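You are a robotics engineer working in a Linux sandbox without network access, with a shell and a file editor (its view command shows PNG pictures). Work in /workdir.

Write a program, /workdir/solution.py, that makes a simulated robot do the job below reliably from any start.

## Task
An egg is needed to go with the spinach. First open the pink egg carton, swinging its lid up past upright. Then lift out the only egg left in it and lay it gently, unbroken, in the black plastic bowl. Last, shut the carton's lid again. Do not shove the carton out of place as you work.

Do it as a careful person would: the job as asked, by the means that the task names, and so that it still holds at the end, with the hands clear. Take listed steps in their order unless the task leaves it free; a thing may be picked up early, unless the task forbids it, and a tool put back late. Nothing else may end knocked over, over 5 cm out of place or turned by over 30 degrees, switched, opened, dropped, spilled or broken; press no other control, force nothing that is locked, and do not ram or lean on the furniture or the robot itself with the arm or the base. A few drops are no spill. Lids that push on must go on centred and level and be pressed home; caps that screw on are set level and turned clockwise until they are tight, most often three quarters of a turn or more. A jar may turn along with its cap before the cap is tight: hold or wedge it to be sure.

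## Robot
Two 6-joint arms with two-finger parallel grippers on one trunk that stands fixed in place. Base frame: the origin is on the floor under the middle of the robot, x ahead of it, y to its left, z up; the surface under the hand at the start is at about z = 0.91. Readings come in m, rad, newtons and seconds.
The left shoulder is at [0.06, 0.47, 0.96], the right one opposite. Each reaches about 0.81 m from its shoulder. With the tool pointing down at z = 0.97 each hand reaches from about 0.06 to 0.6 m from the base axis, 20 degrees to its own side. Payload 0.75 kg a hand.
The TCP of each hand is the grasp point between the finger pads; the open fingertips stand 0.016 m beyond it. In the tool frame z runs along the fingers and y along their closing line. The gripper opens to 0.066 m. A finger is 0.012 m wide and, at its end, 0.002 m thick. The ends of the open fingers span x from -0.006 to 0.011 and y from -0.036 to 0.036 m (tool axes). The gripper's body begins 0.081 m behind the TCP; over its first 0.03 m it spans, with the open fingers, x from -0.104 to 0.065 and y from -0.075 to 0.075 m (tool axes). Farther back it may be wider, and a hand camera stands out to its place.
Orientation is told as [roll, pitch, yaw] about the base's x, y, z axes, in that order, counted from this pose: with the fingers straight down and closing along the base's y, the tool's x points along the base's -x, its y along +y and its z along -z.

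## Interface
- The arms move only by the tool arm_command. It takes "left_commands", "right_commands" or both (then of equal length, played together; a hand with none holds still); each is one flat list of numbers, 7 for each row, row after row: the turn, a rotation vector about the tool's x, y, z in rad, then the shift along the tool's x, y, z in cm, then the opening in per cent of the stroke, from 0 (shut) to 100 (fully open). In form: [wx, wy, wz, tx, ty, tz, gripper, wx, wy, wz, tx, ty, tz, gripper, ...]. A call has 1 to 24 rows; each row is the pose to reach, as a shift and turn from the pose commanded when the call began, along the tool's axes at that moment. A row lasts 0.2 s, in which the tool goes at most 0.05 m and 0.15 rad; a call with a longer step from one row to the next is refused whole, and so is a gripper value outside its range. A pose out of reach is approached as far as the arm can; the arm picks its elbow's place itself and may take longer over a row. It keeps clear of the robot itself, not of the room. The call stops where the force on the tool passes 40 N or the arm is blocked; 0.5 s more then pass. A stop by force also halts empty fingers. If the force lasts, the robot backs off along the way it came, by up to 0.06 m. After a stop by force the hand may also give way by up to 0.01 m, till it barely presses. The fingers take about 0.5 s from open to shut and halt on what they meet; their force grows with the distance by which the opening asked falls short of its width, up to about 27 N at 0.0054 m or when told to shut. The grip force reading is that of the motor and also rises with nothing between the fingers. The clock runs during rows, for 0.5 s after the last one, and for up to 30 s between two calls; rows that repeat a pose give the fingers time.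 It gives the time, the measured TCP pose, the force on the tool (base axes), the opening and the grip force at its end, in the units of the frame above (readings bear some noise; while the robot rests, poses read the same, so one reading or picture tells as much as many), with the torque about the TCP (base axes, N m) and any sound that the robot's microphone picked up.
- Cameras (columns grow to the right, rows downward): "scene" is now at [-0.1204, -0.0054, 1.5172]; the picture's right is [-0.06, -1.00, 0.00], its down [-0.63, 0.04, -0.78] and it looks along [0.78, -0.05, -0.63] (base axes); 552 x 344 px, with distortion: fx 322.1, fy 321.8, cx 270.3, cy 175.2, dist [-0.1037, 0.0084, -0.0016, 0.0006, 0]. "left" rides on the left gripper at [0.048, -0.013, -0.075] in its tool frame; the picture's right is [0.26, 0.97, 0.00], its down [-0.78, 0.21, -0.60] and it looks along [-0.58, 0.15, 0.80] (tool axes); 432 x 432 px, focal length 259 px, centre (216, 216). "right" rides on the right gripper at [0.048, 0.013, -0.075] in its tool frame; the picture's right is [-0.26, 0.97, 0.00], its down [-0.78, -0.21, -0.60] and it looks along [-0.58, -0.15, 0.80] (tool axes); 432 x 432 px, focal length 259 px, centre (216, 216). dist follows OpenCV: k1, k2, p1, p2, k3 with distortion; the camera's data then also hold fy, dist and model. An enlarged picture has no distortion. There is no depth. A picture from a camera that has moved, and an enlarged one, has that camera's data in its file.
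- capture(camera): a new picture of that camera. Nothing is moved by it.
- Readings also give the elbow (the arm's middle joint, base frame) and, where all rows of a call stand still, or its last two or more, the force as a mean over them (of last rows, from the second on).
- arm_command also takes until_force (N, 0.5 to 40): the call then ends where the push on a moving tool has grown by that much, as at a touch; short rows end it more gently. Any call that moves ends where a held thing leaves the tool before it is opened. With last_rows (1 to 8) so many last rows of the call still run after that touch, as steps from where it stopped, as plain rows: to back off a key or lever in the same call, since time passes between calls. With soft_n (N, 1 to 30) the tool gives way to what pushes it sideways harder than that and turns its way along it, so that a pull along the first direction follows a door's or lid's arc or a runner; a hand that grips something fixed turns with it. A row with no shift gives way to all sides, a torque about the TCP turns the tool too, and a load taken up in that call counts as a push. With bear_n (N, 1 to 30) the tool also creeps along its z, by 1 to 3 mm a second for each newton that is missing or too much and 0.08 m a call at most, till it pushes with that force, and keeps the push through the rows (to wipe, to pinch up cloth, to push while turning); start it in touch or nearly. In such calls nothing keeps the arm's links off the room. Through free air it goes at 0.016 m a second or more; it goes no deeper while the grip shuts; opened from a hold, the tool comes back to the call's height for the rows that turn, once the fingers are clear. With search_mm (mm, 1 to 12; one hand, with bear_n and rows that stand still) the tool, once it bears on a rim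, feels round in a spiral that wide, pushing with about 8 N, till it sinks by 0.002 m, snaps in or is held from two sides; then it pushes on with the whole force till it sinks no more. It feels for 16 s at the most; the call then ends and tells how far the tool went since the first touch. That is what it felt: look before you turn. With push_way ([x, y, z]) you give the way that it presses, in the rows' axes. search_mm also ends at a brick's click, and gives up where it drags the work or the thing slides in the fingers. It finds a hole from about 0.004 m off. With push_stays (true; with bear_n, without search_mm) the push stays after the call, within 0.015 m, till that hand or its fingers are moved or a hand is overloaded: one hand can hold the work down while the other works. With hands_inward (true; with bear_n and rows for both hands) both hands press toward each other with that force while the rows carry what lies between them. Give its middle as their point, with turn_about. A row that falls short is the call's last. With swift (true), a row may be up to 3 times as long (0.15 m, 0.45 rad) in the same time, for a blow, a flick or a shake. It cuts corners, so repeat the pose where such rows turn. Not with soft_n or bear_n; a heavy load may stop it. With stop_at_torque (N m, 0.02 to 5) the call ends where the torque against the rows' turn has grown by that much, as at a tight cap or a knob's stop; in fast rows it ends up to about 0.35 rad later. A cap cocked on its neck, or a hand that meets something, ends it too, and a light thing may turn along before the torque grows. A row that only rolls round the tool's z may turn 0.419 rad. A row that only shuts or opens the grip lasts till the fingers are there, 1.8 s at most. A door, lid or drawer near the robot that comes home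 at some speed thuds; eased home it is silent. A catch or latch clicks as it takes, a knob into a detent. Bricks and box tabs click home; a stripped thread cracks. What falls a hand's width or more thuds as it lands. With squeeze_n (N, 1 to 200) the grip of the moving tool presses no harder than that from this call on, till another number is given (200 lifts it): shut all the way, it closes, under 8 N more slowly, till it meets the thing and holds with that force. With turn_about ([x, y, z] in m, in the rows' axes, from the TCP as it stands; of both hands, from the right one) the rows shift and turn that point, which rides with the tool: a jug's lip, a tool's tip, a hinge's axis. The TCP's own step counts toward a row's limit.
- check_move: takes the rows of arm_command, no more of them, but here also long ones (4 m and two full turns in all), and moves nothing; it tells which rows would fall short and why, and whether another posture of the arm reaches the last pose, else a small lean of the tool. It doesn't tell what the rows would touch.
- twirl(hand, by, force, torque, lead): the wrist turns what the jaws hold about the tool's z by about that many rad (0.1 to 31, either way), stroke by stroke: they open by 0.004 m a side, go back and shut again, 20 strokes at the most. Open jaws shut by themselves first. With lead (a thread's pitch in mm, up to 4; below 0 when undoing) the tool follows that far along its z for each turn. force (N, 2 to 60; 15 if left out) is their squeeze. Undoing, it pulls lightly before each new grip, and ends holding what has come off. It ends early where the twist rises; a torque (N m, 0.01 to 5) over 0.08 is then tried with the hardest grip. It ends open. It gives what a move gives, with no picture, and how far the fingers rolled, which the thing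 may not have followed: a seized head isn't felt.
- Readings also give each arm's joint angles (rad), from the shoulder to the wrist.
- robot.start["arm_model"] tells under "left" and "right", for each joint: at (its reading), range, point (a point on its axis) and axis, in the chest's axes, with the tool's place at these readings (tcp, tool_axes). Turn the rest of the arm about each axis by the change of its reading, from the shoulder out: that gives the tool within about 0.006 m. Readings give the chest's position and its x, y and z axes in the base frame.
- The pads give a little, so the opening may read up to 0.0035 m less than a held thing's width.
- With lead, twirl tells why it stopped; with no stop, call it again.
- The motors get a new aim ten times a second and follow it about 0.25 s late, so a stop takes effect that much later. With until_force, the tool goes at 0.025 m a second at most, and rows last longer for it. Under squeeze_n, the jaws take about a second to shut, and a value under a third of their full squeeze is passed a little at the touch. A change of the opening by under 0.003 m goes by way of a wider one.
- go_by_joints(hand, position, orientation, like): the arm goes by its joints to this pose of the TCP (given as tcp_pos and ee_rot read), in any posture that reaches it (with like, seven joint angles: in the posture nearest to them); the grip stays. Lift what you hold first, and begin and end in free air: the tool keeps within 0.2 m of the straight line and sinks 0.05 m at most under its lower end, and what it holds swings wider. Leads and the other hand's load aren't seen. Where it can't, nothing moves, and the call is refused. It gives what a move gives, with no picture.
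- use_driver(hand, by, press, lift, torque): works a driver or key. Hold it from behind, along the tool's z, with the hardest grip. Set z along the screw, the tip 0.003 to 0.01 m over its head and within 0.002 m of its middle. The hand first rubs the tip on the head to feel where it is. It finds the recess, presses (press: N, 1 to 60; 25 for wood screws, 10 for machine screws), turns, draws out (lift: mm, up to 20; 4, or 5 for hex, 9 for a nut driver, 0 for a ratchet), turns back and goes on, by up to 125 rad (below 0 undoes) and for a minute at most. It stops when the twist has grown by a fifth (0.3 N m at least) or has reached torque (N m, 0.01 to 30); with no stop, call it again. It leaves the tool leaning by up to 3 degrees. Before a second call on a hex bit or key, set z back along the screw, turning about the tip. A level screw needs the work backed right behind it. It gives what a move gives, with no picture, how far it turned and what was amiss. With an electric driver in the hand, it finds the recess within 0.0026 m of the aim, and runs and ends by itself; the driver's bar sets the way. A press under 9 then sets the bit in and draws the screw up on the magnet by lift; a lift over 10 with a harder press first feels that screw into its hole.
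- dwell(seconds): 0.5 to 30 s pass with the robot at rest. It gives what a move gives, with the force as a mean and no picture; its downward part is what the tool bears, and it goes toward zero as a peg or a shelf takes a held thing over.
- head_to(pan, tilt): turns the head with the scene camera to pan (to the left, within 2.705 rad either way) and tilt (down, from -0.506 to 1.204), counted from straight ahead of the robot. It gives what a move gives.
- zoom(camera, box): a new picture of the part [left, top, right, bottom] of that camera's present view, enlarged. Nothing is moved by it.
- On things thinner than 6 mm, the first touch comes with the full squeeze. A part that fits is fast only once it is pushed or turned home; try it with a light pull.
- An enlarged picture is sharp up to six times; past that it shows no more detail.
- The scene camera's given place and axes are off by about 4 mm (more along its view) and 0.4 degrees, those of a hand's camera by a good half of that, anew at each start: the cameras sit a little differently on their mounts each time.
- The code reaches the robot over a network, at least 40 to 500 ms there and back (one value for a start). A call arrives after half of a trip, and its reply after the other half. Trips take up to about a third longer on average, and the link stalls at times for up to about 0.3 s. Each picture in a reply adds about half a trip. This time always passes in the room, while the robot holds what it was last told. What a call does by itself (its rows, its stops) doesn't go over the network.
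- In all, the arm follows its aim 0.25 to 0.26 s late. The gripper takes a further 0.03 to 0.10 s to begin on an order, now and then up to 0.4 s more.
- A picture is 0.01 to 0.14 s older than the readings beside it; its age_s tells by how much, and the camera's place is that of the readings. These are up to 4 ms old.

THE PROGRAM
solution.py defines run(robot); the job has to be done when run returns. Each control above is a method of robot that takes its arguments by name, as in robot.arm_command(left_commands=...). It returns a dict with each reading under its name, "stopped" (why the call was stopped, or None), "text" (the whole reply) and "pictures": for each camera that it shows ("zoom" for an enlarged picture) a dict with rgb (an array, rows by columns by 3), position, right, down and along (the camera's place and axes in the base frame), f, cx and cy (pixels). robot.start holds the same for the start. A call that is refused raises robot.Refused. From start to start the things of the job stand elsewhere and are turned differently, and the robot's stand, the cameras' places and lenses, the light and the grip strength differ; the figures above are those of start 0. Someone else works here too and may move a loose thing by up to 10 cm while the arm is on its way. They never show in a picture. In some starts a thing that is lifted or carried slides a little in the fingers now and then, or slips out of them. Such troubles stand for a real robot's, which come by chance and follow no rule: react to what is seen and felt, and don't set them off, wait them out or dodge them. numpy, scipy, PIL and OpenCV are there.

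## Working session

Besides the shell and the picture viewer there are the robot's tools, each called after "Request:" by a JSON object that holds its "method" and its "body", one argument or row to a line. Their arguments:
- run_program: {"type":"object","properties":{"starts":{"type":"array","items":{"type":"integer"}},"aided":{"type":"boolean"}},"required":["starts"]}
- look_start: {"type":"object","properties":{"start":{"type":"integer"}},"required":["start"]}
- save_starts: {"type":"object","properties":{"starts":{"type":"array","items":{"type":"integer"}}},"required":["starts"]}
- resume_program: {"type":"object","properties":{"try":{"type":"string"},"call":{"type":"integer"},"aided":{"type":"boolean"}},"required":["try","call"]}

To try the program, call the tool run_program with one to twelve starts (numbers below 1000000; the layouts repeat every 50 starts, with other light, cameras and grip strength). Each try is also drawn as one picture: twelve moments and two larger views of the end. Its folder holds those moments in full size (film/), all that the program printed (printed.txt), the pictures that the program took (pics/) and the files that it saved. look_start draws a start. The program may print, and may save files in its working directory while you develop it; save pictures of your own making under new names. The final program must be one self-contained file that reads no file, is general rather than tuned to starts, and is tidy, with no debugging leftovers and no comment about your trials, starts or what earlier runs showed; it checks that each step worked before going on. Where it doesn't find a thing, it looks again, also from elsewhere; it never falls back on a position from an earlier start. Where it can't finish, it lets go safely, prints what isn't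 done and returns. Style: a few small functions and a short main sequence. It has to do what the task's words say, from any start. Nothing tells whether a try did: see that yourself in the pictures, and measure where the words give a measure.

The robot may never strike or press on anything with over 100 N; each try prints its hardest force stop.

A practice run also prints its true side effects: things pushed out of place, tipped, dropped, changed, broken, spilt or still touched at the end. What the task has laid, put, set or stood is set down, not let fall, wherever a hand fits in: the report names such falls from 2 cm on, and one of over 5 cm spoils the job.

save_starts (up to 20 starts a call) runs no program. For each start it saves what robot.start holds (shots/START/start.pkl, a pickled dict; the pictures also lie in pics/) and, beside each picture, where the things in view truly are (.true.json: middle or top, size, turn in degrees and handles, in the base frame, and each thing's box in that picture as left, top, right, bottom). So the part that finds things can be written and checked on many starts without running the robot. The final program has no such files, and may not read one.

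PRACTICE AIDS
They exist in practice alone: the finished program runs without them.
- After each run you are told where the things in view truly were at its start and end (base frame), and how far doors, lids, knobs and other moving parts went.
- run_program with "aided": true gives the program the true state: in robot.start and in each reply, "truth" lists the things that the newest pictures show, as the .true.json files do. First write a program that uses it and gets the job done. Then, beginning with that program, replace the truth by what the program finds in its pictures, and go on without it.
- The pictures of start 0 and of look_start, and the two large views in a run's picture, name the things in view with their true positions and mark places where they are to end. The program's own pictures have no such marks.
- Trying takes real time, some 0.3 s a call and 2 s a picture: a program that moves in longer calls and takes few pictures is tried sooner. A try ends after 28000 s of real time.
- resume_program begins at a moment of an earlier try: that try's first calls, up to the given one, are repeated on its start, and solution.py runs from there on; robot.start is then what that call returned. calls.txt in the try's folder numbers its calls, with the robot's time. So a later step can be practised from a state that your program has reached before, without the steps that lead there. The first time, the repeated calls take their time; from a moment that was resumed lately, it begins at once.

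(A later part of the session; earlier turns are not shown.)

```bash
cd /workdir && python3 dev/su.py 032
```

```text
032_start1028 | ct open+1,+0 grip+3,+1 grip+3,+1 pinc+0,+1 turn+0,+4 pres+1,+4 | lid 102.9 91.7 60.1 -0.0 | gap 0.0392 0.0438 | F28 str0.562 | ease r0.28 r0.3 r0.41 l0.55 r0.3 r0.3 r0.3 | c0.67 | e0.81 | b0.81 | fc0.87 fb0.73 fe2.16/0.21/0.66/0.88 | lay 0.935@98
032_start2079 | ct open+0,+0 grip+4,+2 grip+5,+0 pinc+2,+0 turn+3,+0 pres+4,+0 | lid 103.4 102.8 60.2 -0.0 | gap 0.039 0.0424 | F26 str0.560 | ease r0.32 r0.37 r0.54 l0.47 r0.31 r0.29 | c0.77 | e0.83 | b0.94 | fc0.85 fb0.70 fe1.95/0.23/1.40 | lay 0.936@99
032_start21 | ct open+1,+0 grip+3,-3 grip+2,-4 pinc+3,-2 turn+1,-4 pres+1,-4 | lid 102.6 101.7 60.3 -0.0 | gap 0.0454 0.0401 | F26 str0.561 | ease r0.63 l0.3 l0.78 r0.64 r0.64 | c0.74 | e1.00 | b0.98 | fc0.85 fb0.71 fe1.96/0.05/0.35/0.53/0.33/0.48/0.40/0.18 | lay 0.941@23
032_start3134 | ct open+1,+0 grip+3,+1 grip+1,+0 pinc+1,+0 turn-1,+3 pres-1,+3 | lid 104.1 102.9 60.9 -0.0 | gap 0.0393 0.0422 | F25 str0.559 | ease r0.31 r0.35 r0.5 l0.45 r0.32 r0.3 | c0.88 | e0.84 | b0.86 | fc0.85 fb0.72 fe1.57/0.16/0.95 | lay 0.934@98
032_start35 | ct open+1,+0 grip+2,+0 grip-1,-2 pinc+1,-2 turn-4,+6 pres-3,+6 | lid 105.5 105.9 61.5 -0.0 | gap 0.0408 0.04 | F21 str0.542 | ease r0.26 r0.3 r0.64 l0.34 r0.28 r0.36 | c0.75 | e0.77 | b0.89 | fc0.87 fb0.58 fe2.09/0.13/1.60 | lay 0.935@88
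032_start4185 | ct open+0,+0 grip+1,+0 grip+1,+0 pinc+2,+0 turn-1,+5 pres-1,+5 | lid 104.2 104.3 59.4 -0.0 | gap 0.0409 0.0409 | F27 str0.542 | ease r0.3 r0.31 r0.62 l0.38 r0.29 r0.37 | c0.72 | e0.76 | b0.89 | fc0.80 fb0.58 fe2.03/0.16/1.62 | lay 0.935@89
032_start5221 | ct open+1,+0 grip+2,-1 pinc+2,+0 turn+1,-1 pres+2,-1 | lid 104.1 104.3 61.8 -0.0 | gap 0.0406 | F27 str0.560 | ease r0.61 l0.32 l0.77 r0.62 r0.59 | c0.74 | e1.00 | b0.91 | fc0.89 fb0.66 fe2.17/0.25/0.91 | lay 0.941@15
032_start6276 | ct open+0,+0 grip+2,+0 grip+4,+2 grip+4,+1 pinc+4,+1 turn+8,-6 pres+8,-6 | lid 103.5 104.1 60.4 -0.0 | gap 0.045 0.0391 0.0427 | F31 str0.558 | ease r0.32 r0.35 r0.66 l0.61 r0.37 r0.49 | c0.67 | e0.83 | b0.89 | fc0.89 fb0.76 fe1.87/0.13/1.73 | lay 0.936@104
032_start7322 | ct open+0,+0 grip+1,+0 grip+1,-1 pinc+1,-1 turn-2,+0 pres-1,+0 | lid 103.5 104.1 60.1 -0.0 | gap 0.041 0.0407 | F26 str0.546 | ease r0.42 r0.29 r0.52 l0.45 r0.36 r0.46 | c0.68 | e0.76 | b0.84 | fc0.83 fb0.61 fe1.97/0.22/0.76/0.84 | lay 0.934@96
032_start8387 | ct open+1,+0 grip+3,+1 grip+3,+1 pinc+3,+1 turn+1,+1 pres+2,+1 | lid 103.4 104.6 60.4 -0.0 | gap 0.0407 0.0413 | F24 str0.550 | ease r0.27 r0.27 r0.64 l0.32 r0.36 r0.32 | c0.75 | e0.89 | b0.95 | fc0.81 fb0.49 fe1.82/0.09/1.43 | lay 0.939@113
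```

```bash
cd /workdir && grep -v '^        ~' runs/032_start1028/log.txt | cut -c1-260 | sed -n '22,70p'
```

```text
     carried r t 102.0 [ 0.5836 -0.1529  1.0105] j5 0.96 str 0.547 F 28 gap 0.0392 7.9 | lid 103.2 ct [0.603, -0.169, 0.93] -90.0 egg [0.577, -0.143, 0.993] 11 bowl [0.508, 0.18, 0.939] 
   plan hand the egg over right 0.41 [ 0.509 -0.014  1.016] [ 0.    0.88 -0.47]
     carried r t 106.9 [ 0.5108 -0.0161  1.0146] j5 0.99 str 0.549 F 4 gap 0.0392 8.2 | lid 103.2 ct [0.603, -0.169, 0.93] -90.0 egg [0.488, 0.006, 1.003] 61 bowl [0.508, 0.18, 0.939] 
   tint left [0.97 0.99 1.04]
  [11] egg left sh 0.82 r [-1.4 -0.7  0.8] t [13.8 -7.1 13.1] ex [-3.   4.2] sd [4.6 3.3 4.2]
  [12] egg left sh 0.81 r [ 0.2 -0.1 -0. ] t [ 4.  -0.1  1. ] ex [-2.8  0.9] sd [2.5 2.  2.2]
     gripped l t 131.3 [ 0.5005 -0.0014  1.0137] j5 0.98 str 0.538 F 3 gap 0.0438 9.0 | lid 103.2 ct [0.603, -0.169, 0.93] -90.0 egg [0.488, 0.006, 0.997] 61 bowl [0.508, 0.18, 0.939] 
   plan lay the egg down left 0.55 [0.522 0.167 0.94 ] [ 0.29 -0.19 -0.94]
     carried l t 149.2 [0.4871 0.1902 1.025 ] j5 1.19 str 0.502 F 8 gap 0.0438 9.5 | lid 103.2 ct [0.603, -0.169, 0.93] -90.0 egg [0.473, 0.206, 1.009] 101 bowl [0.508, 0.18, 0.939] 
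  [13] bowl left sh 0.81 r [1.6 2.5 1.1] t [ -6.8   2.9 -11.2] ex [] sd [0.6 0.9 0.5]
     carried l t 156.0 [0.523  0.168  0.9805] j5 1.08 str 0.519 F 6 gap 0.0438 8.8 | lid 103.2 ct [0.603, -0.169, 0.93] -90.0 egg [0.517, 0.179, 0.976] 97 bowl [0.508, 0.18, 0.939] 
     carried l t 157.9 [0.5214 0.1665 0.9536] j5 1.0 str 0.508 F 7 gap 0.0438 9.1 | lid 103.2 ct [0.603, -0.169, 0.93] -90.0 egg [0.515, 0.178, 0.95] 98 bowl [0.508, 0.18, 0.939] 
     carried l t 160.0 [0.5219 0.1668 0.9398] j5 0.96 str 0.504 F 7 gap 0.0438 8.9 | lid 103.2 ct [0.603, -0.169, 0.93] -90.0 egg [0.516, 0.178, 0.935] 98 bowl [0.508, 0.18, 0.939] 
     released l t 161.7 [0.522  0.1661 0.9399] j5 0.96 str 0.504 F 3 gap 0.0557 0.1 | lid 103.2 ct [0.603, -0.169, 0.93] -90.0 egg [0.516, 0.184, 0.934] 95 bowl [0.508, 0.18, 0.939] 
  [14] find carton sh 0.93 [ 0.6115 -0.1777] [  0.5 105.2] -0.0002
  [15] find bowl sh 0.76 [0.69, 0.23, 0.17, 0.29, 0.18, 0.29, 0.18, 0.15] [0.5149 0.1727]
  [16] find egg sh 0.21 [ 0.6422 -0.2936  0.9418] [0.99 0.09 0.05]
  [17] find egg sh 0.66 [0.513  0.1605 0.9345] [-1.    0.06  0.  ]
  [18] find egg sh 0.88 [0.516  0.1584 0.9345] [-0.82  0.58 -0.02]
  [19] find carton sh 0.93 [ 0.6116 -0.1776] [  0.5 105.4] -0.0002
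saved shut_lid6 172.3
   plan pinch the lid right 0.3 [ 0.613 -0.194  1.038] [0.97 0.01 0.26]
  [20] carton right sh 0.89 r [ 0.5 -0.3  0.3] t [-0.6 -0.9 -2.8] ex [103.9] sd [0.6 1.  0.9]
  [21] carton right sh 0.67 r [-1.3 -0.6 -3.3] t [16.9 -9.  -7.5] ex [103.1] sd [ 8.  11.2  2.9]
Trouble: the right hand does not see the carton where it was
  [22] find carton sh 0.93 [ 0.6118 -0.1776] [  0.5 105.2] -0.0001
saved shut_lid5 206.6
   plan pinch the lid right 0.3 [ 0.613 -0.194  1.038] [0.97 0.01 0.26]
  [23] carton right sh 0.76 r [ 0.4  0.6 -0.2] t [ 0.1 -3.   4.8] ex [104.4] sd [1.7 3.  1.4]
  [24] carton right sh 0.91 r [ 0.1 -0.6  0.5] t [-0.1 -0.6 -1. ] ex [103.4] sd [0.9 1.6 1.6]
  [25] carton right sh 0.99 r [0.1 0.4 0.3] t [-1.8  0.7 -0.3] ex [103.2] sd [ 8.3 10.9  3.2]
     pinched r t 242.3 [ 0.6879 -0.1922  1.0461] j5 0.69 str 0.559 F 8 gap 0.0013 12.0 | lid 91.7 ct [0.6, -0.169, 0.936] -90.0 egg [0.512, 0.168, 0.933] 93 bowl [0.508, 0.18, 0.939] 
     turned r t 249.1 [ 0.6124 -0.196   1.0397] j5 1.14 str 0.452 F 7 gap 0.0013 11.8 | lid 60.3 ct [0.6, -0.166, 0.931] -88.0 egg [0.512, 0.168, 0.933] 93 bowl [0.508, 0.18, 0.939] 
     let go r t 251.1 [ 0.6123 -0.1961  1.0377] j5 1.14 str 0.451 F 5 gap 0.0661 0.1 | lid 60.1 ct [0.601, -0.166, 0.93] -88.0 egg [0.512, 0.168, 0.933] 93 bowl [0.508, 0.18, 0.939] 
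     clear r t 254.2 [ 0.5512 -0.1953  1.0982] j5 1.14 str 0.413 F 10 gap 0.0661 0.1 | lid 60.1 ct [0.601, -0.166, 0.93] -88.0 egg [0.512, 0.168, 0.933] 93 bowl [0.508, 0.18, 0.939] 
  [26] find carton sh 0.87 [ 0.6092 -0.1749] [ 2.7 60.9] -0.0002
saved shut_lid4 264.2
   plan press the lid right 0.3 [ 0.593 -0.263  1.014] [ 0.79  0.04 -0.62]
  [27] carton right sh 0.75 r [0.1 0.9 0.5] t [ 4.9 -1.4 -2.8] ex [59.7] sd [3.6 1.1 2.7]
     pressed r t 287.7 [ 0.5933 -0.263   1.0184] j5 0.56 str 0.461 F 17 gap 0.0661 0.1 | lid -0.0 ct [0.601, -0.166, 0.93] -88.0 egg [0.512, 0.168, 0.933] 93 bowl [0.508, 0.18, 0.939] 
  [28] find carton sh 0.89 [ 0.61   -0.1748] [ 2.5 -0.3] 0.0004
Done: the egg lies in the bowl and the carton is shut.
```

Request:
{"method": "run_program", "body": {
  "starts": [10027,20016,30003,40004,50005,60006,70007,80009,90011,100012,110018,120019],
  "aided": true
}}

```text
start 10027: the program ran to its end; ended at 292 s after 116 calls; force stops 0; side effects: egg carton was pushed out of place; picture: runs/033_start10027/film.png
truly, at the start (base frame, m): egg carton lid middle [0.553, -0.17, 0.979], turned to 6.8 degrees (shut 0.0, open 165.0); black plastic bowl middle [0.411, 0.102, 0.939], turned -96.0 degrees; egg carton middle [0.55, -0.17, 0.93], turned -90.0 degrees
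truly, at the end (base frame, m): egg carton lid middle [0.526, -0.218, 0.973], turned to -0.0 degrees (shut 0.0, open 165.0); egg middle [0.412, 0.115, 0.934], turned -135.0 degrees; black plastic bowl middle [0.411, 0.102, 0.939], turned -96.0 degrees; egg carton middle [0.526, -0.218, 0.93], turned -80.0 degrees; spinach leaf middle [0.672, -0.517, 0.979], turned 10.0 degrees; spinach leaf middle [0.679, -0.531, 0.98], turned -169.0 degrees; spinach leaf middle [0.68, -0.562, 0.974], turned -140.0 degrees; spinach leaf middle [0.689, -0.49, 0.971], turned -47.0 degrees; spinach leaf middle [0.693, -0.48, 0.977], turned -42.0 degrees
truly, parts that move: egg carton lid turns from 0 (shut) to 165 (open) degrees: 6.8 at the start, -0 to 104.2 on the way, -0 at the end; seasoning jar flip lid turns from 0 (shut) to 150 (open) degrees: -0 at the start, -0 to -0 on the way, -0 at the end
Trouble: the right arm was stopped: stopped in row 4 (right hand): the held thing left the tool; the commanded pose is 
Done: the egg lies in the bowl and the carton is shut.

start 20016: the program ran to its end; ended at 219 s after 111 calls; force stops 0; side effects: none; picture: runs/033_start20016/film.png
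truly, at the start (base frame, m): egg carton lid middle [0.453, -0.17, 0.979], turned to 6.8 degrees (shut 0.0, open 165.0); black plastic bowl middle [0.339, 0.1, 0.939], turned -73.0 degrees; egg carton middle [0.45, -0.17, 0.93], turned -90.0 degrees; spinach leaf middle [0.596, 0.322, 0.918], turned -69.0 degrees; salad tub lid middle [0.675, 0.298, 0.999], turned 11.0 degrees; spinach leaf middle [0.593, -0.479, 0.977], turned -42.0 degrees
truly, at the end (base frame, m): egg carton lid middle [0.449, -0.167, 0.973], turned to -0.0 degrees (shut 0.0, open 165.0); egg middle [0.34, 0.104, 0.934], turned -142.0 degrees; black plastic bowl middle [0.339, 0.1, 0.939], turned -73.0 degrees; spinach leaf middle [0.572, -0.517, 0.979], turned 10.0 degrees; spinach leaf middle [0.579, -0.53, 0.98], turned -169.0 degrees; spinach leaf middle [0.589, -0.49, 0.971], turned -47.0 degrees; spinach leaf middle [0.593, -0.479, 0.977], turned -42.0 degrees; spinach leaf middle [0.58, -0.562, 0.974], turned -140.0 degrees; spinach leaf middle [0.592, -0.574, 0.967], turned -154.0 degrees; spinach leaf middle [0.618, -0.465, 0.975], turned 104.0 degrees; spinach leaf middle [0.617, -0.458, 0.973], turned 107.0 degrees; spinach leaf middle [0.604, -0.59, 0.972], turned -126.0 degrees; spinach leaf middle [0.612, -0.586, 0.973], turned -133.0 degrees; spinach leaf middle [0.629, -0.514, 0.971], turned -22.0 degrees; spinach leaf middle [0.636, -0.547, 0.982], turned 121.0 degrees; spinach leaf middle [0.635, -0.55, 0.987], turned 29.0 degrees
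truly, parts that move: egg carton lid turns from 0 (shut) to 165 (open) degrees: 6.8 at the start, -0 to 103.2 on the way, -0 at the end; seasoning jar flip lid turns from 0 (shut) to 150 (open) degrees: -0 at the start, -0 to -0 on the way, -0 at the end
Done: the egg lies in the bowl and the carton is shut.

start 30003: the program ran to its end; ended at 268 s after 113 calls; force stops 0; side effects: none; picture: runs/033_start30003/film.png
truly, at the start (base frame, m): egg carton lid middle [0.453, -0.17, 0.979], turned to 6.8 degrees (shut 0.0, open 165.0); black plastic bowl middle [0.363, 0.105, 0.939], turned 101.0 degrees; egg carton middle [0.45, -0.17, 0.93], turned -90.0 degrees; spinach leaf middle [0.596, 0.322, 0.918], turned -69.0 degrees; salad tub lid middle [0.675, 0.298, 0.999], turned 11.0 degrees
truly, at the end (base frame, m): egg carton lid middle [0.451, -0.172, 0.973], turned to -0.0 degrees (shut 0.0, open 165.0); egg middle [0.364, 0.112, 0.934], turned -136.0 degrees; black plastic bowl middle [0.364, 0.104, 0.939], turned 101.0 degrees; spinach leaf middle [0.572, -0.517, 0.979], turned 10.0 degrees; spinach leaf middle [0.579, -0.53, 0.98], turned -169.0 degrees; spinach leaf middle [0.589, -0.49, 0.971], turned -47.0 degrees; spinach leaf middle [0.593, -0.479, 0.977], turned -42.0 degrees; spinach leaf middle [0.58, -0.562, 0.974], turned -140.0 degrees; spinach leaf middle [0.592, -0.574, 0.967], turned -154.0 degrees; spinach leaf middle [0.618, -0.465, 0.975], turned 104.0 degrees; spinach leaf middle [0.617, -0.458, 0.973], turned 107.0 degrees; spinach leaf middle [0.604, -0.59, 0.972], turned -126.0 degrees; spinach leaf middle [0.612, -0.586, 0.973], turned -133.0 degrees; spinach leaf middle [0.629, -0.514, 0.971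], turned -22.0 degrees; spinach leaf middle [0.636, -0.547, 0.982], turned 121.0 degrees; spinach leaf middle [0.635, -0.55, 0.987], turned 29.0 degrees
truly, parts that move: egg carton lid turns from 0 (shut) to 165 (open) degrees: 6.8 at the start, -0 to 104.3 on the way, -0 at the end; seasoning jar flip lid turns from 0 (shut) to 150 (open) degrees: -0 at the start, -0 to -0 on the way, -0 at the end
Done: the egg lies in the bowl and the carton is shut.

start 40004: the program ran to its end; ended at 231 s after 113 calls; force stops 0; side effects: none; picture: runs/033_start40004/film.png
truly, at the start (base frame, m): egg carton lid middle [0.503, -0.12, 0.979], turned to 6.8 degrees (shut 0.0, open 165.0); black plastic bowl middle [0.463, 0.244, 0.939], turned 88.0 degrees; egg carton middle [0.5, -0.12, 0.93], turned -90.0 degrees; spinach leaf middle [0.63, -0.512, 0.974], turned -140.0 degrees
truly, at the end (base frame, m): egg carton lid middle [0.506, -0.122, 0.973], turned to -0.0 degrees (shut 0.0, open 165.0); egg middle [0.464, 0.249, 0.934], turned -105.0 degrees; black plastic bowl middle [0.463, 0.244, 0.939], turned 88.0 degrees; spinach leaf middle [0.622, -0.467, 0.979], turned 10.0 degrees; spinach leaf middle [0.629, -0.481, 0.98], turned -169.0 degrees; spinach leaf middle [0.63, -0.512, 0.974], turned -140.0 degrees; spinach leaf middle [0.639, -0.44, 0.971], turned -47.0 degrees; spinach leaf middle [0.643, -0.43, 0.977], turned -42.0 degrees; spinach leaf middle [0.654, -0.54, 0.972], turned -126.0 degrees; spinach leaf middle [0.662, -0.536, 0.973], turned -133.0 degrees; spinach leaf middle [0.668, -0.415, 0.975], turned 104.0 degrees; spinach leaf middle [0.667, -0.409, 0.973], turned 107.0 degrees; spinach leaf middle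 [0.686, -0.497, 0.982], turned 121.0 degrees; spinach leaf middle [0.685, -0.5, 0.987], turned 29.0 degrees; spinach leaf middle [0.679, -0.464, 0.971], turned -22.0 degrees; spinach leaf middle [0.686, -0.482, 0.98], turned -57.0 degrees
truly, parts that move: egg carton lid turns from 0 (shut) to 165 (open) degrees: 6.8 at the start, -0 to 103.5 on the way, -0 at the end; seasoning jar flip lid turns from 0 (shut) to 150 (open) degrees: -0 at the start, -0 to -0 on the way, -0 at the end
Done: the egg lies in the bowl and the carton is shut.

start 50005: the program ran to its end; ended at 195 s after 96 calls; force stops 0; side effects: none; picture: runs/033_start50005/film.png
truly, at the start (base frame, m): egg carton lid middle [0.453, -0.02, 0.979], turned to 6.8 degrees (shut 0.0, open 165.0); black plastic bowl middle [0.339, 0.225, 0.939], turned 90.0 degrees; egg carton middle [0.45, -0.02, 0.93], turned -90.0 degrees; spinach leaf middle [0.593, -0.33, 0.977], turned -42.0 degrees; spinach leaf middle [0.572, -0.367, 0.979], turned 10.0 degrees; spinach leaf middle [0.589, -0.34, 0.971], turned -47.0 degrees; spinach leaf middle [0.618, -0.315, 0.975], turned 104.0 degrees; spinach leaf middle [0.579, -0.381, 0.98], turned -169.0 degrees
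truly, at the end (base frame, m): egg carton lid middle [0.448, -0.016, 0.973], turned to -0.0 degrees (shut 0.0, open 165.0); egg middle [0.362, 0.199, 0.934], turned -150.0 degrees; black plastic bowl middle [0.342, 0.221, 0.939], turned 90.0 degrees; spinach leaf middle [0.58, -0.412, 0.974], turned -140.0 degrees; spinach leaf middle [0.579, -0.381, 0.98], turned -169.0 degrees; spinach leaf middle [0.572, -0.367, 0.979], turned 10.0 degrees; spinach leaf middle [0.604, -0.44, 0.972], turned -126.0 degrees; spinach leaf middle [0.612, -0.436, 0.973], turned -133.0 degrees; spinach leaf middle [0.589, -0.34, 0.971], turned -47.0 degrees; spinach leaf middle [0.593, -0.33, 0.977], turned -42.0 degrees; spinach leaf middle [0.635, -0.4, 0.987], turned 29.0 degrees; spinach leaf middle [0.636, -0.397, 0.982], turned 121.0 degrees; spinach leaf middle [0.596, 0.472, 0.918], turned -69.0 degrees; spinach leaf middle [0.608, -0.324, 0.969], turned -26.0 degrees; spinach leaf middle [0.636, -0.382, 0.98], turned -57.0 degrees; spinach leaf middle [0.644, -0.455, 0.967], turned 107.0 degrees
truly, parts that move: egg carton lid turns from 0 (shut) to 165 (open) degrees: 6.8 at the start, -0 to 104.6 on the way, -0 at the end; seasoning jar flip lid turns from 0 (shut) to 150 (open) degrees: -0 at the start, -0 to -0 on the way, -0 at the end
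Done: the egg lies in the bowl and the carton is shut.

start 60006: the program ran to its end; ended at 276 s after 113 calls; force stops 0; side effects: none; picture: runs/033_start60006/film.png
truly, at the start (base frame, m): egg carton lid middle [0.503, -0.17, 0.979], turned to 6.8 degrees (shut 0.0, open 165.0); black plastic bowl middle [0.404, 0.124, 0.939], turned 136.0 degrees; egg carton middle [0.5, -0.17, 0.93], turned -90.0 degrees; spinach leaf middle [0.646, 0.322, 0.918], turned -69.0 degrees
truly, at the end (base frame, m): egg carton lid middle [0.498, -0.168, 0.973], turned to -0.0 degrees (shut 0.0, open 165.0); egg middle [0.406, 0.122, 0.933], turned -141.0 degrees; black plastic bowl middle [0.405, 0.123, 0.939], turned 136.0 degrees; spinach leaf middle [0.622, -0.517, 0.979], turned 10.0 degrees; spinach leaf middle [0.629, -0.531, 0.98], turned -169.0 degrees; spinach leaf middle [0.63, -0.562, 0.974], turned -140.0 degrees; spinach leaf middle [0.639, -0.49, 0.971], turned -47.0 degrees; spinach leaf middle [0.643, -0.48, 0.977], turned -42.0 degrees; spinach leaf middle [0.642, -0.574, 0.967], turned -154.0 degrees; spinach leaf middle [0.667, -0.459, 0.973], turned 107.0 degrees; spinach leaf middle [0.668, -0.465, 0.975], turned 104.0 degrees; spinach leaf middle [0.654, -0.59, 0.972], turned -126.0 degrees; spinach leaf middle [0.662, -0.586, 0.973], turned -133.0 degrees; spinach leaf middle [0.679, -0.514, 0.971], turned -22.0 degrees; spinach leaf middle [0.686, -0.547, 0.982], turned 121.0 degrees; spinach leaf middle [0.685, -0.55, 0.987], turned 29.0 degrees
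truly, parts that move: egg carton lid turns from 0 (shut) to 165 (open) degrees: 6.8 at the start, -0 to 104.7 on the way, -0 at the end; seasoning jar flip lid turns from 0 (shut) to 150 (open) degrees: -0 at the start, -0 to -0 on the way, -0 at the end
Done: the egg lies in the bowl and the carton is shut.

start 70007: the program ran to its end; ended at 237 s after 113 calls; force stops 0; side effects: none; picture: runs/033_start70007/film.png
truly, at the start (base frame, m): egg carton lid middle [0.503, -0.17, 0.979], turned to 6.8 degrees (shut 0.0, open 165.0); black plastic bowl middle [0.429, 0.169, 0.939], turned 138.0 degrees; egg carton middle [0.5, -0.17, 0.93], turned -90.0 degrees; spinach leaf middle [0.646, 0.322, 0.918], turned -69.0 degrees
truly, at the end (base frame, m): egg carton lid middle [0.5, -0.169, 0.973], turned to -0.0 degrees (shut 0.0, open 165.0); egg middle [0.43, 0.174, 0.934], turned -130.0 degrees; black plastic bowl middle [0.429, 0.169, 0.939], turned 138.0 degrees; spinach leaf middle [0.622, -0.517, 0.979], turned 10.0 degrees; spinach leaf middle [0.629, -0.53, 0.98], turned -169.0 degrees; spinach leaf middle [0.639, -0.49, 0.971], turned -47.0 degrees; spinach leaf middle [0.63, -0.562, 0.974], turned -140.0 degrees; spinach leaf middle [0.643, -0.479, 0.977], turned -42.0 degrees; spinach leaf middle [0.667, -0.458, 0.973], turned 107.0 degrees; spinach leaf middle [0.668, -0.465, 0.975], turned 104.0 degrees; spinach leaf middle [0.654, -0.59, 0.972], turned -126.0 degrees; spinach leaf middle [0.662, -0.586, 0.973], turned -133.0 degrees; spinach leaf middle [0.679, -0.514, 0.971], turned -22.0 degrees; spinach leaf middle [0.686, -0.547, 0.982], turned 121.0 degrees; spinach leaf middle [0.685, -0.55, 0.987],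 turned 29.0 degrees; egg carton middle [0.5, -0.169, 0.93], turned -90.0 degrees
truly, parts that move: egg carton lid turns from 0 (shut) to 165 (open) degrees: 6.8 at the start, -0 to 104.5 on the way, -0 at the end; seasoning jar flip lid turns from 0 (shut) to 150 (open) degrees: -0 at the start, -0 to -0 on the way, -0 at the end
Done: the egg lies in the bowl and the carton is shut.

start 80009: the program ran to its end; ended at 231 s after 115 calls; force stops 0; side effects: none; picture: runs/033_start80009/film.png
truly, at the start (base frame, m): egg carton lid middle [0.503, -0.22, 0.979], turned to 6.8 degrees (shut 0.0, open 165.0); black plastic bowl middle [0.375, 0.136, 0.939], turned -11.0 degrees; egg carton middle [0.5, -0.22, 0.93], turned -90.0 degrees
truly, at the end (base frame, m): egg carton lid middle [0.501, -0.217, 0.973], turned to -0.0 degrees (shut 0.0, open 165.0); egg middle [0.379, 0.142, 0.934], turned -129.0 degrees; black plastic bowl middle [0.375, 0.136, 0.939], turned -11.0 degrees; spinach leaf middle [0.622, -0.567, 0.979], turned 10.0 degrees; spinach leaf middle [0.629, -0.58, 0.98], turned -169.0 degrees; spinach leaf middle [0.639, -0.54, 0.971], turned -47.0 degrees; spinach leaf middle [0.643, -0.529, 0.977], turned -42.0 degrees; spinach leaf middle [0.63, -0.612, 0.974], turned -140.0 degrees; egg carton middle [0.501, -0.217, 0.93], turned -89.0 degrees; spinach leaf middle [0.667, -0.508, 0.973], turned 107.0 degrees; spinach leaf middle [0.668, -0.515, 0.975], turned 104.0 degrees; spinach leaf middle [0.642, -0.624, 0.967], turned -154.0 degrees; spinach leaf middle [0.654, -0.64, 0.972], turned -126.0 degrees; spinach leaf middle [0.679, -0.564, 0.971], turned -22.0 degrees; spinach leaf middle [0.662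, -0.636, 0.973], turned -133.0 degrees; spinach leaf middle [0.686, -0.597, 0.982], turned 121.0 degrees
truly, parts that move: egg carton lid turns from 0 (shut) to 165 (open) degrees: 6.8 at the start, -0 to 104.3 on the way, -0 at the end; seasoning jar flip lid turns from 0 (shut) to 150 (open) degrees: -0 at the start, -0 to -0 on the way, -0 at the end
Done: the egg lies in the bowl and the carton is shut.

start 90011: the program ran to its end; ended at 244 s after 117 calls; force stops 0; side effects: none; picture: runs/033_start90011/film.png
truly, at the start (base frame, m): egg carton lid middle [0.603, -0.17, 0.979], turned to 6.8 degrees (shut 0.0, open 165.0); black plastic bowl middle [0.49, 0.187, 0.939], turned -72.0 degrees; egg carton middle [0.6, -0.17, 0.93], turned -90.0 degrees
truly, at the end (base frame, m): egg carton lid middle [0.598, -0.169, 0.973], turned to -0.0 degrees (shut 0.0, open 165.0); egg middle [0.491, 0.182, 0.933], turned -110.0 degrees; black plastic bowl middle [0.49, 0.187, 0.939], turned -72.0 degrees
truly, parts that move: egg carton lid turns from 0 (shut) to 165 (open) degrees: 6.8 at the start, -0 to 105.6 on the way, -0 at the end; seasoning jar flip lid turns from 0 (shut) to 150 (open) degrees: -0 at the start, -0 to -0 on the way, -0 at the end
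Done: the egg lies in the bowl and the carton is shut.

start 100012: the program ran to its end; ended at 241 s after 115 calls; force stops 0; side effects: none; picture: runs/033_start100012/film.png
truly, at the start (base frame, m): egg carton lid middle [0.503, -0.12, 0.979], turned to 6.8 degrees (shut 0.0, open 165.0); black plastic bowl middle [0.506, 0.139, 0.939], turned 83.0 degrees; egg carton middle [0.5, -0.12, 0.93], turned -90.0 degrees; spinach leaf middle [0.646, 0.372, 0.918], turned -69.0 degrees
truly, at the end (base frame, m): egg carton lid middle [0.499, -0.117, 0.973], turned to -0.0 degrees (shut 0.0, open 165.0); egg middle [0.518, 0.138, 0.933], turned -122.0 degrees; black plastic bowl middle [0.506, 0.139, 0.939], turned 83.0 degrees; spinach leaf middle [0.622, -0.467, 0.979], turned 10.0 degrees; spinach leaf middle [0.629, -0.48, 0.98], turned -169.0 degrees; spinach leaf middle [0.63, -0.512, 0.974], turned -140.0 degrees; spinach leaf middle [0.639, -0.44, 0.971], turned -47.0 degrees; spinach leaf middle [0.643, -0.429, 0.977], turned -42.0 degrees; spinach leaf middle [0.654, -0.54, 0.972], turned -126.0 degrees; spinach leaf middle [0.662, -0.536, 0.973], turned -133.0 degrees; spinach leaf middle [0.668, -0.415, 0.975], turned 104.0 degrees; spinach leaf middle [0.667, -0.408, 0.973], turned 107.0 degrees; spinach leaf middle [0.686, -0.497, 0.982], turned 121.0 degrees; spinach leaf middle [0.685, -0.5, 0.987], turned 29.0 degrees; spinach leaf middle [0.679, -0.464, 0.971], turned -22.0 degrees; spinach leaf middle [0.686, -0.482, 0.98], turned -57.0 degrees
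truly, parts that move: egg carton lid turns from 0 (shut) to 165 (open) degrees: 6.8 at the start, -0 to 104 on the way, -0 at the end; seasoning jar flip lid turns from 0 (shut) to 150 (open) degrees: -0 at the start, -0 to -0 on the way, -0 at the end
Done: the egg lies in the bowl and the carton is shut.

start 110018: the program ran to its end; ended at 193 s after 100 calls; force stops 0; side effects: none; picture: runs/033_start110018/film.png
truly, at the start (base frame, m): egg carton lid middle [0.453, -0.02, 0.979], turned to 6.8 degrees (shut 0.0, open 165.0); egg middle [0.426, 0.004, 0.945], turned -140.0 degrees; black plastic bowl middle [0.336, 0.237, 0.939], turned 166.0 degrees; egg carton middle [0.45, -0.02, 0.93], turned -90.0 degrees; spinach leaf middle [0.58, -0.412, 0.974], turned -140.0 degrees; spinach leaf middle [0.579, -0.38, 0.98], turned -169.0 degrees; spinach leaf middle [0.572, -0.367, 0.979], turned 10.0 degrees; spinach leaf middle [0.604, -0.44, 0.972], turned -126.0 degrees; spinach leaf middle [0.612, -0.436, 0.973], turned -133.0 degrees; spinach leaf middle [0.589, -0.34, 0.971], turned -47.0 degrees; spinach leaf middle [0.593, -0.329, 0.977], turned -42.0 degrees; spinach leaf middle [0.635, -0.4, 0.987], turned 29.0 degrees; spinach leaf middle [0.636, -0.397, 0.982], turned 121.0 degrees; spinach leaf middle [0.636, -0.382, 0.98], turned -57.0 degrees; spinach leaf middle [0.644, -0.455, 0.967], turned 107.0 degrees; spinach leaf middle [0.635, -0.408, 0.96], turned 76.0 degrees
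truly, at the end (base frame, m): egg carton lid middle [0.457, -0.021, 0.973], turned to -0.0 degrees (shut 0.0, open 165.0); egg middle [0.354, 0.209, 0.934], turned -159.0 degrees; black plastic bowl middle [0.337, 0.235, 0.939], turned 166.0 degrees; spinach leaf middle [0.58, -0.412, 0.974], turned -140.0 degrees; spinach leaf middle [0.579, -0.38, 0.98], turned -169.0 degrees; spinach leaf middle [0.572, -0.367, 0.979], turned 10.0 degrees; spinach leaf middle [0.604, -0.44, 0.972], turned -126.0 degrees; spinach leaf middle [0.612, -0.436, 0.973], turned -133.0 degrees; spinach leaf middle [0.589, -0.34, 0.971], turned -47.0 degrees; spinach leaf middle [0.593, -0.329, 0.977], turned -42.0 degrees; spinach leaf middle [0.596, 0.472, 0.918], turned -69.0 degrees; spinach leaf middle [0.635, -0.4, 0.987], turned 29.0 degrees; spinach leaf middle [0.636, -0.397, 0.982], turned 121.0 degrees; spinach leaf middle [0.608, -0.324, 0.969], turned -26.0 degrees; spinach leaf middle [0.636, -0.382, 0.98], turned -57.0 degrees; spinach leaf middle [0.644, -0.455, 0.967], turned 107.0 degrees
truly, parts that move: egg carton lid turns from 0 (shut) to 165 (open) degrees: 6.8 at the start, -0 to 102.8 on the way, -0 at the end; seasoning jar flip lid turns from 0 (shut) to 150 (open) degrees: -0 at the start, -0 to -0 on the way, -0 at the end
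Done: the egg lies in the bowl and the carton is shut.

start 120019: the program ran to its end; ended at 223 s after 116 calls; force stops 0; side effects: none; picture: runs/033_start120019/film.png
truly, at the start (base frame, m): egg carton lid middle [0.503, -0.17, 0.979], turned to 6.8 degrees (shut 0.0, open 165.0); black plastic bowl middle [0.376, 0.101, 0.939], turned 125.0 degrees; egg carton middle [0.5, -0.17, 0.93], turned -90.0 degrees
truly, at the end (base frame, m): egg carton lid middle [0.501, -0.17, 0.973], turned to -0.0 degrees (shut 0.0, open 165.0); egg middle [0.379, 0.112, 0.934], turned -135.0 degrees; black plastic bowl middle [0.376, 0.101, 0.939], turned 125.0 degrees; spinach leaf middle [0.622, -0.517, 0.979], turned 10.0 degrees; spinach leaf middle [0.629, -0.53, 0.98], turned -169.0 degrees; spinach leaf middle [0.63, -0.562, 0.974], turned -140.0 degrees; spinach leaf middle [0.639, -0.49, 0.971], turned -47.0 degrees; spinach leaf middle [0.643, -0.479, 0.977], turned -42.0 degrees; spinach leaf middle [0.667, -0.458, 0.973], turned 107.0 degrees; spinach leaf middle [0.668, -0.465, 0.975], turned 104.0 degrees; spinach leaf middle [0.654, -0.59, 0.972], turned -126.0 degrees; spinach leaf middle [0.662, -0.586, 0.973], turned -133.0 degrees; spinach leaf middle [0.679, -0.514, 0.971], turned -22.0 degrees; spinach leaf middle [0.686, -0.547, 0.982], turned 121.0 degrees; spinach leaf middle [0.685, -0.55, 0.987], turned 29.0 degrees; spinach leaf middle [0.686, -0.532, 0.98], turned -57.0 degrees
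truly, parts that move: egg carton lid turns from 0 (shut) to 165 (open) degrees: 6.8 at the start, -0 to 103.1 on the way, -0 at the end; seasoning jar flip lid turns from 0 (shut) to 150 (open) degrees: -0 at the start, -0 to -0 on the way, -0 at the end
Done: the egg lies in the bowl and the carton is shut.
```

```bash
cd /workdir && python3 dev/su.py 033
```

```text
033_start100012 | ct open+0,+0 grip+2,+0 grip+2,+0 pinc+4,+0 turn-2,+4 pres-1,+3 | lid 103.5 103.2 60.6 -0.0 | gap 0.0408 0.0407 | F23 str0.545 | ease r0.39 r0.32 r0.54 l0.38 r0.34 r0.4 | c0.69 | e0.78 | b0.63 | fc0.87 fb0.62 fe1.89/0.10/0.74/0.77/0.79/0.46/0.54/0.30 | lay 0.933@105
033_start10027 | ct open+0,+0 grip+2,+0 grip-27,-50 pinc-26,-49 turn-24,-49 pres-24,-49 | lid 103.7 104.2 61.5 -0.0 | gap 0.0449 0.0405 | F20 str0.551 | ease r0.36 r0.29 r0.6 l0.49 r0.34 r0.28 | c0.69 | e0.81 | b0.90 | fc0.78 fb0.69 fe1.92/0.39/1.98 | lay 0.935@116
033_start110018 | ct open+1,+0 grip+1,-1 pinc+5,+1 turn+6,-2 pres+7,-2 | lid 102.4 102.4 59.2 -0.0 | gap 0.0406 | F26 str0.561 | ease r0.62 l0.29 l0.81 r0.6 r0.65 | c0.75 | e1.00 | b1.00 | fc0.88 fb0.68 fe1.98/0.08/0.65/0.62/0.60/0.56/0.43/0.08 | lay 0.941@15
033_start120019 | ct open+1,+0 grip+1,+0 grip+1,-1 pinc+2,-1 turn+0,+1 pres+1,+0 | lid 102.9 102.8 62.1 -0.0 | gap 0.0406 0.0412 | F24 str0.530 | ease r0.31 r0.39 r0.52 l0.7 r0.25 r0.33 | c0.72 | e0.84 | b0.88 | fc0.89 fb0.67 fe1.73/0.19/2.12 | lay 0.934@110
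033_start20016 | ct open+0,+0 grip+2,+1 grip+1,+0 pinc+2,+0 turn-1,+3 pres-1,+3 | lid 103.0 103.1 60.3 -0.0 | gap 0.0409 0.0408 | F19 str0.497 | ease r0.41 r0.68 r0.47 l0.8 r0.33 r0.43 | c0.65 | e0.79 | b0.91 | fc0.88 fb0.71 fe2.07/0.22/1.63 | lay 0.934@111
033_start30003 | ct open+1,+0 grip+2,+0 grip+2,-1 pinc+3,-1 turn+0,-3 pres+1,-2 | lid 103.9 104.0 58.1 -0.0 | gap 0.0427 0.0409 | F19 str0.503 | ease r0.4 r0.63 r0.48 l0.72 r0.35 r0.47 | c0.67 | e0.80 | b0.91 | fc0.88 fb0.72 fe2.22/0.10/1.67 | lay 0.934@114
033_start40004 | ct open+1,+0 grip+2,+0 grip+3,+0 pinc+4,+0 turn+5,-2 pres+6,-2 | lid 103.3 101.8 60.9 -0.0 | gap 0.0404 0.0407 | F29 str0.542 | ease r0.36 r0.32 r0.53 l0.8 r0.34 r0.43 | c0.69 | e0.85 | b0.84 | fc0.87 fb0.76 fe1.82/0.15/0.45/0.84 | lay 0.935@107
033_start50005 | ct open+1,+0 grip+3,-2 pinc+3,-1 turn-3,+3 pres-2,+3 | lid 104.3 103.8 61.3 -0.0 | gap 0.0404 | F18 str0.556 | ease r0.61 l0.31 l0.78 r0.6 r0.66 | c0.77 | e1.00 | b0.99 | fc0.89 fb0.75 fe1.93/0.03/0.87 | lay 0.942@13
033_start60006 | ct open+0,+0 grip+2,+0 grip+2,+0 pinc+2,+0 turn-2,+2 pres-2,+2 | lid 104.3 104.7 53.4 -0.0 | gap 0.0406 0.041 | F21 str0.529 | ease r0.31 r0.38 r0.53 l0.64 r0.26 r0.33 | c0.77 | e0.80 | b0.85 | fc0.83 fb0.69 fe1.54/0.10/1.20 | lay 0.933@107
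033_start70007 | ct open+1,+0 grip+2,+1 grip+1,+1 pinc+3,+1 turn+0,+0 pres+0,+0 | lid 104.2 104.3 59.4 -0.0 | gap 0.0407 0.0402 | F25 str0.534 | ease r0.3 r0.35 r0.55 l0.73 r0.28 r0.37 | c0.80 | e0.75 | b0.89 | fc0.85 fb0.71 fe1.39/0.06/0.30/1.32 | lay 0.936@107
033_start80009 | ct open+0,+0 grip+2,+1 grip+2,+1 pinc+2,+1 turn+0,+3 pres+1,+3 | lid 103.9 103.5 60.7 -0.0 | gap 0.0409 0.0413 | F16 str0.505 | ease r0.33 r0.64 r0.56 l0.81 r0.32 r0.26 | c0.83 | e0.74 | b0.95 | fc0.86 fb0.81 fe1.91/0.12/1.49 | lay 0.935@116
033_start90011 | ct open+0,+0 grip+2,+0 grip+1,-2 pinc-1,-2 turn-2,+2 pres-2,+1 | lid 105.4 105.3 59.8 -0.0 | gap 0.0391 0.0431 | F26 str0.568 | ease r0.3 r0.33 r0.46 l0.38 r0.25 r0.31 | c0.84 | e0.75 | b0.81 | fc0.80 fb0.75 fe1.95/0.14/1.07 | lay 0.934@104
```

```bash
cd /workdir && sed -n '/saved move_egg/,/plan hand the egg/p' runs/033_start10027/log.txt | cut -c1-250 | head -50; grep -n "" runs/033_start10027/calls.txt | sed -n 28,55p | cut -d: -f2 | tr '\n' ';'; ls runs/033_start10027/film
```

```text
saved move_egg6 56.5
   plan pick up the egg right 0.29 [ 0.513 -0.146  1.014] [ 0.47  0.   -0.88]
  [8] carton right sh 0.69 r [ 0.5  0.2 -0.1] t [-0.1 -4.5 -0.3] ex [106.5] sd [1.1 2.4 1.1]
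        ~ 73.5 None err [-2.7  1.4 -5.4] rot [-0.3  1.  -0.5] lead [  1 -33  12   0 -10   0] dq [ -3  -9   1  -5 -11 -11] bowl [0.411, 0.102, 0.939]
  [9] egg right sh 1.00 r [ 0.1  0.1 -0.1] t [-1.5  0.7 -0.6] ex [0.1 0.4] sd [4.7 4.1 3.2]
        ~ 78.5 0.003 err [ 0.6 -0.1  0.2] rot [-0.5 -0.   0.1] lead [ -1   1  23  -8 -15   1] dq [ -1  -6  11   6 -10   3] bowl [0.411, 0.102, 0.939]
  [10] egg right sh 1.00 r [ 0.1  0.1 -0.1] t [-1.1  0.4  0.9] ex [-0.3 -0.4] sd [3.1 2.3 1.6]
        ~ 83.1 0.002 err [-0.8  1.3 -0.2] rot [ 0.   0.1 -0.2] lead [ -3   1  22   3 -16  -1] dq [-3 -3  4  0 -4 -6] bowl [0.411, 0.102, 0.939]
        ~ 87.4 None err [ 0.9 -2.1  2.1] rot [-0.2 -0.2 -0.1] lead [  0   6  21  -7 -16   4] dq [ 3  4  0  4 -3  2] bowl [0.411, 0.102, 0.939]
      tip-egg [ 1.6 -2.1  0.2]
     gripped r t 90.1 [ 0.5172 -0.148   0.9584] j5 1.24 str 0.549 F 7 gap 0.0449 6.9 | lid 103.9 ct [0.552, -0.17, 0.93] -90.0 egg [0.527, -0.147, 0.946] 4 bowl [0.411, 0.102, 0.939] 
     carried r t 91.9 [ 0.5176 -0.1481  0.964 ] j5 1.26 str 0.551 F 3 gap 0.0403 7.5 | lid 104.1 ct [0.552, -0.172, 0.93] -90.0 egg [0.527, -0.149, 0.946] 7 bowl [0.411, 0.102, 0.939] 
Trouble: the right arm was stopped: stopped in row 4 (right hand): the held thing left the tool; the commanded pose is now the measured one
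        ~ 103.5 None err [-6.6 -0.9 -2. ] rot [1.  0.3 0. ] lead [ 11 -10  -4 -21  12  16] dq [ 11  19 -25 -24   3  15] bowl [0.411, 0.102, 0.939]
     carried r t 103.5 [ 0.4147 -0.4225  1.0446] j5 1.13 str 0.407 F 16 gap 0.04 7.5 | lid 104.2 ct [0.523, -0.22, 0.93] -80.0 egg [0.424, -0.425, 1.028] 8 bowl [0.411, 0.102, 0.939] 
  [11] find carton sh 0.89 [ 0.5143 -0.221 ] [  9.7 106.8] -0.0009
  [12] find bowl sh 0.69 [0.72, 0.17, 0.35, 0.2, 0.13, 0.29, 0.21, 0.19] [0.4027 0.1046]
saved move_egg5 103.5
   plan hand the egg over right 0.6 [ 0.41  -0.015  1.016] [ 0.    0.88 -0.47]
28 67.9 s arm_command;29 69.5 s dwell;30 70.0 s capture;31 73.5 s arm_command;32 75.0 s dwell;33 75.5 s capture;34 78.5 s arm_command;35 79.9 s dwell;36 80.5 s capture;37 83.1 s arm_command;38 84.9 s arm_command;39 87.4 s arm_command;40 90.1 s arm_command;41 91.9 s arm_command;42 94.3 s arm_command;43 100.1 s arm_command;44 103.5 s arm_command;45 104.0 s capture;46 105.0 s zoom;47 108.3 s zoom;48 114.4 s arm_command;49 119.6 s arm_command;50 125.4 s arm_command;51 127.3 s arm_command;52 129.3 s arm_command;53 130.9 s dwell;54 131.4 s capture;55 134.9 s arm_command;00_0s.png
01_21s.png
02_49s.png
03_59s.png
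04_80s.png
05_100s.png
06_135s.png
07_165s.png
08_189s.png
09_216s.png
10_268s.png
11_292s.png
```

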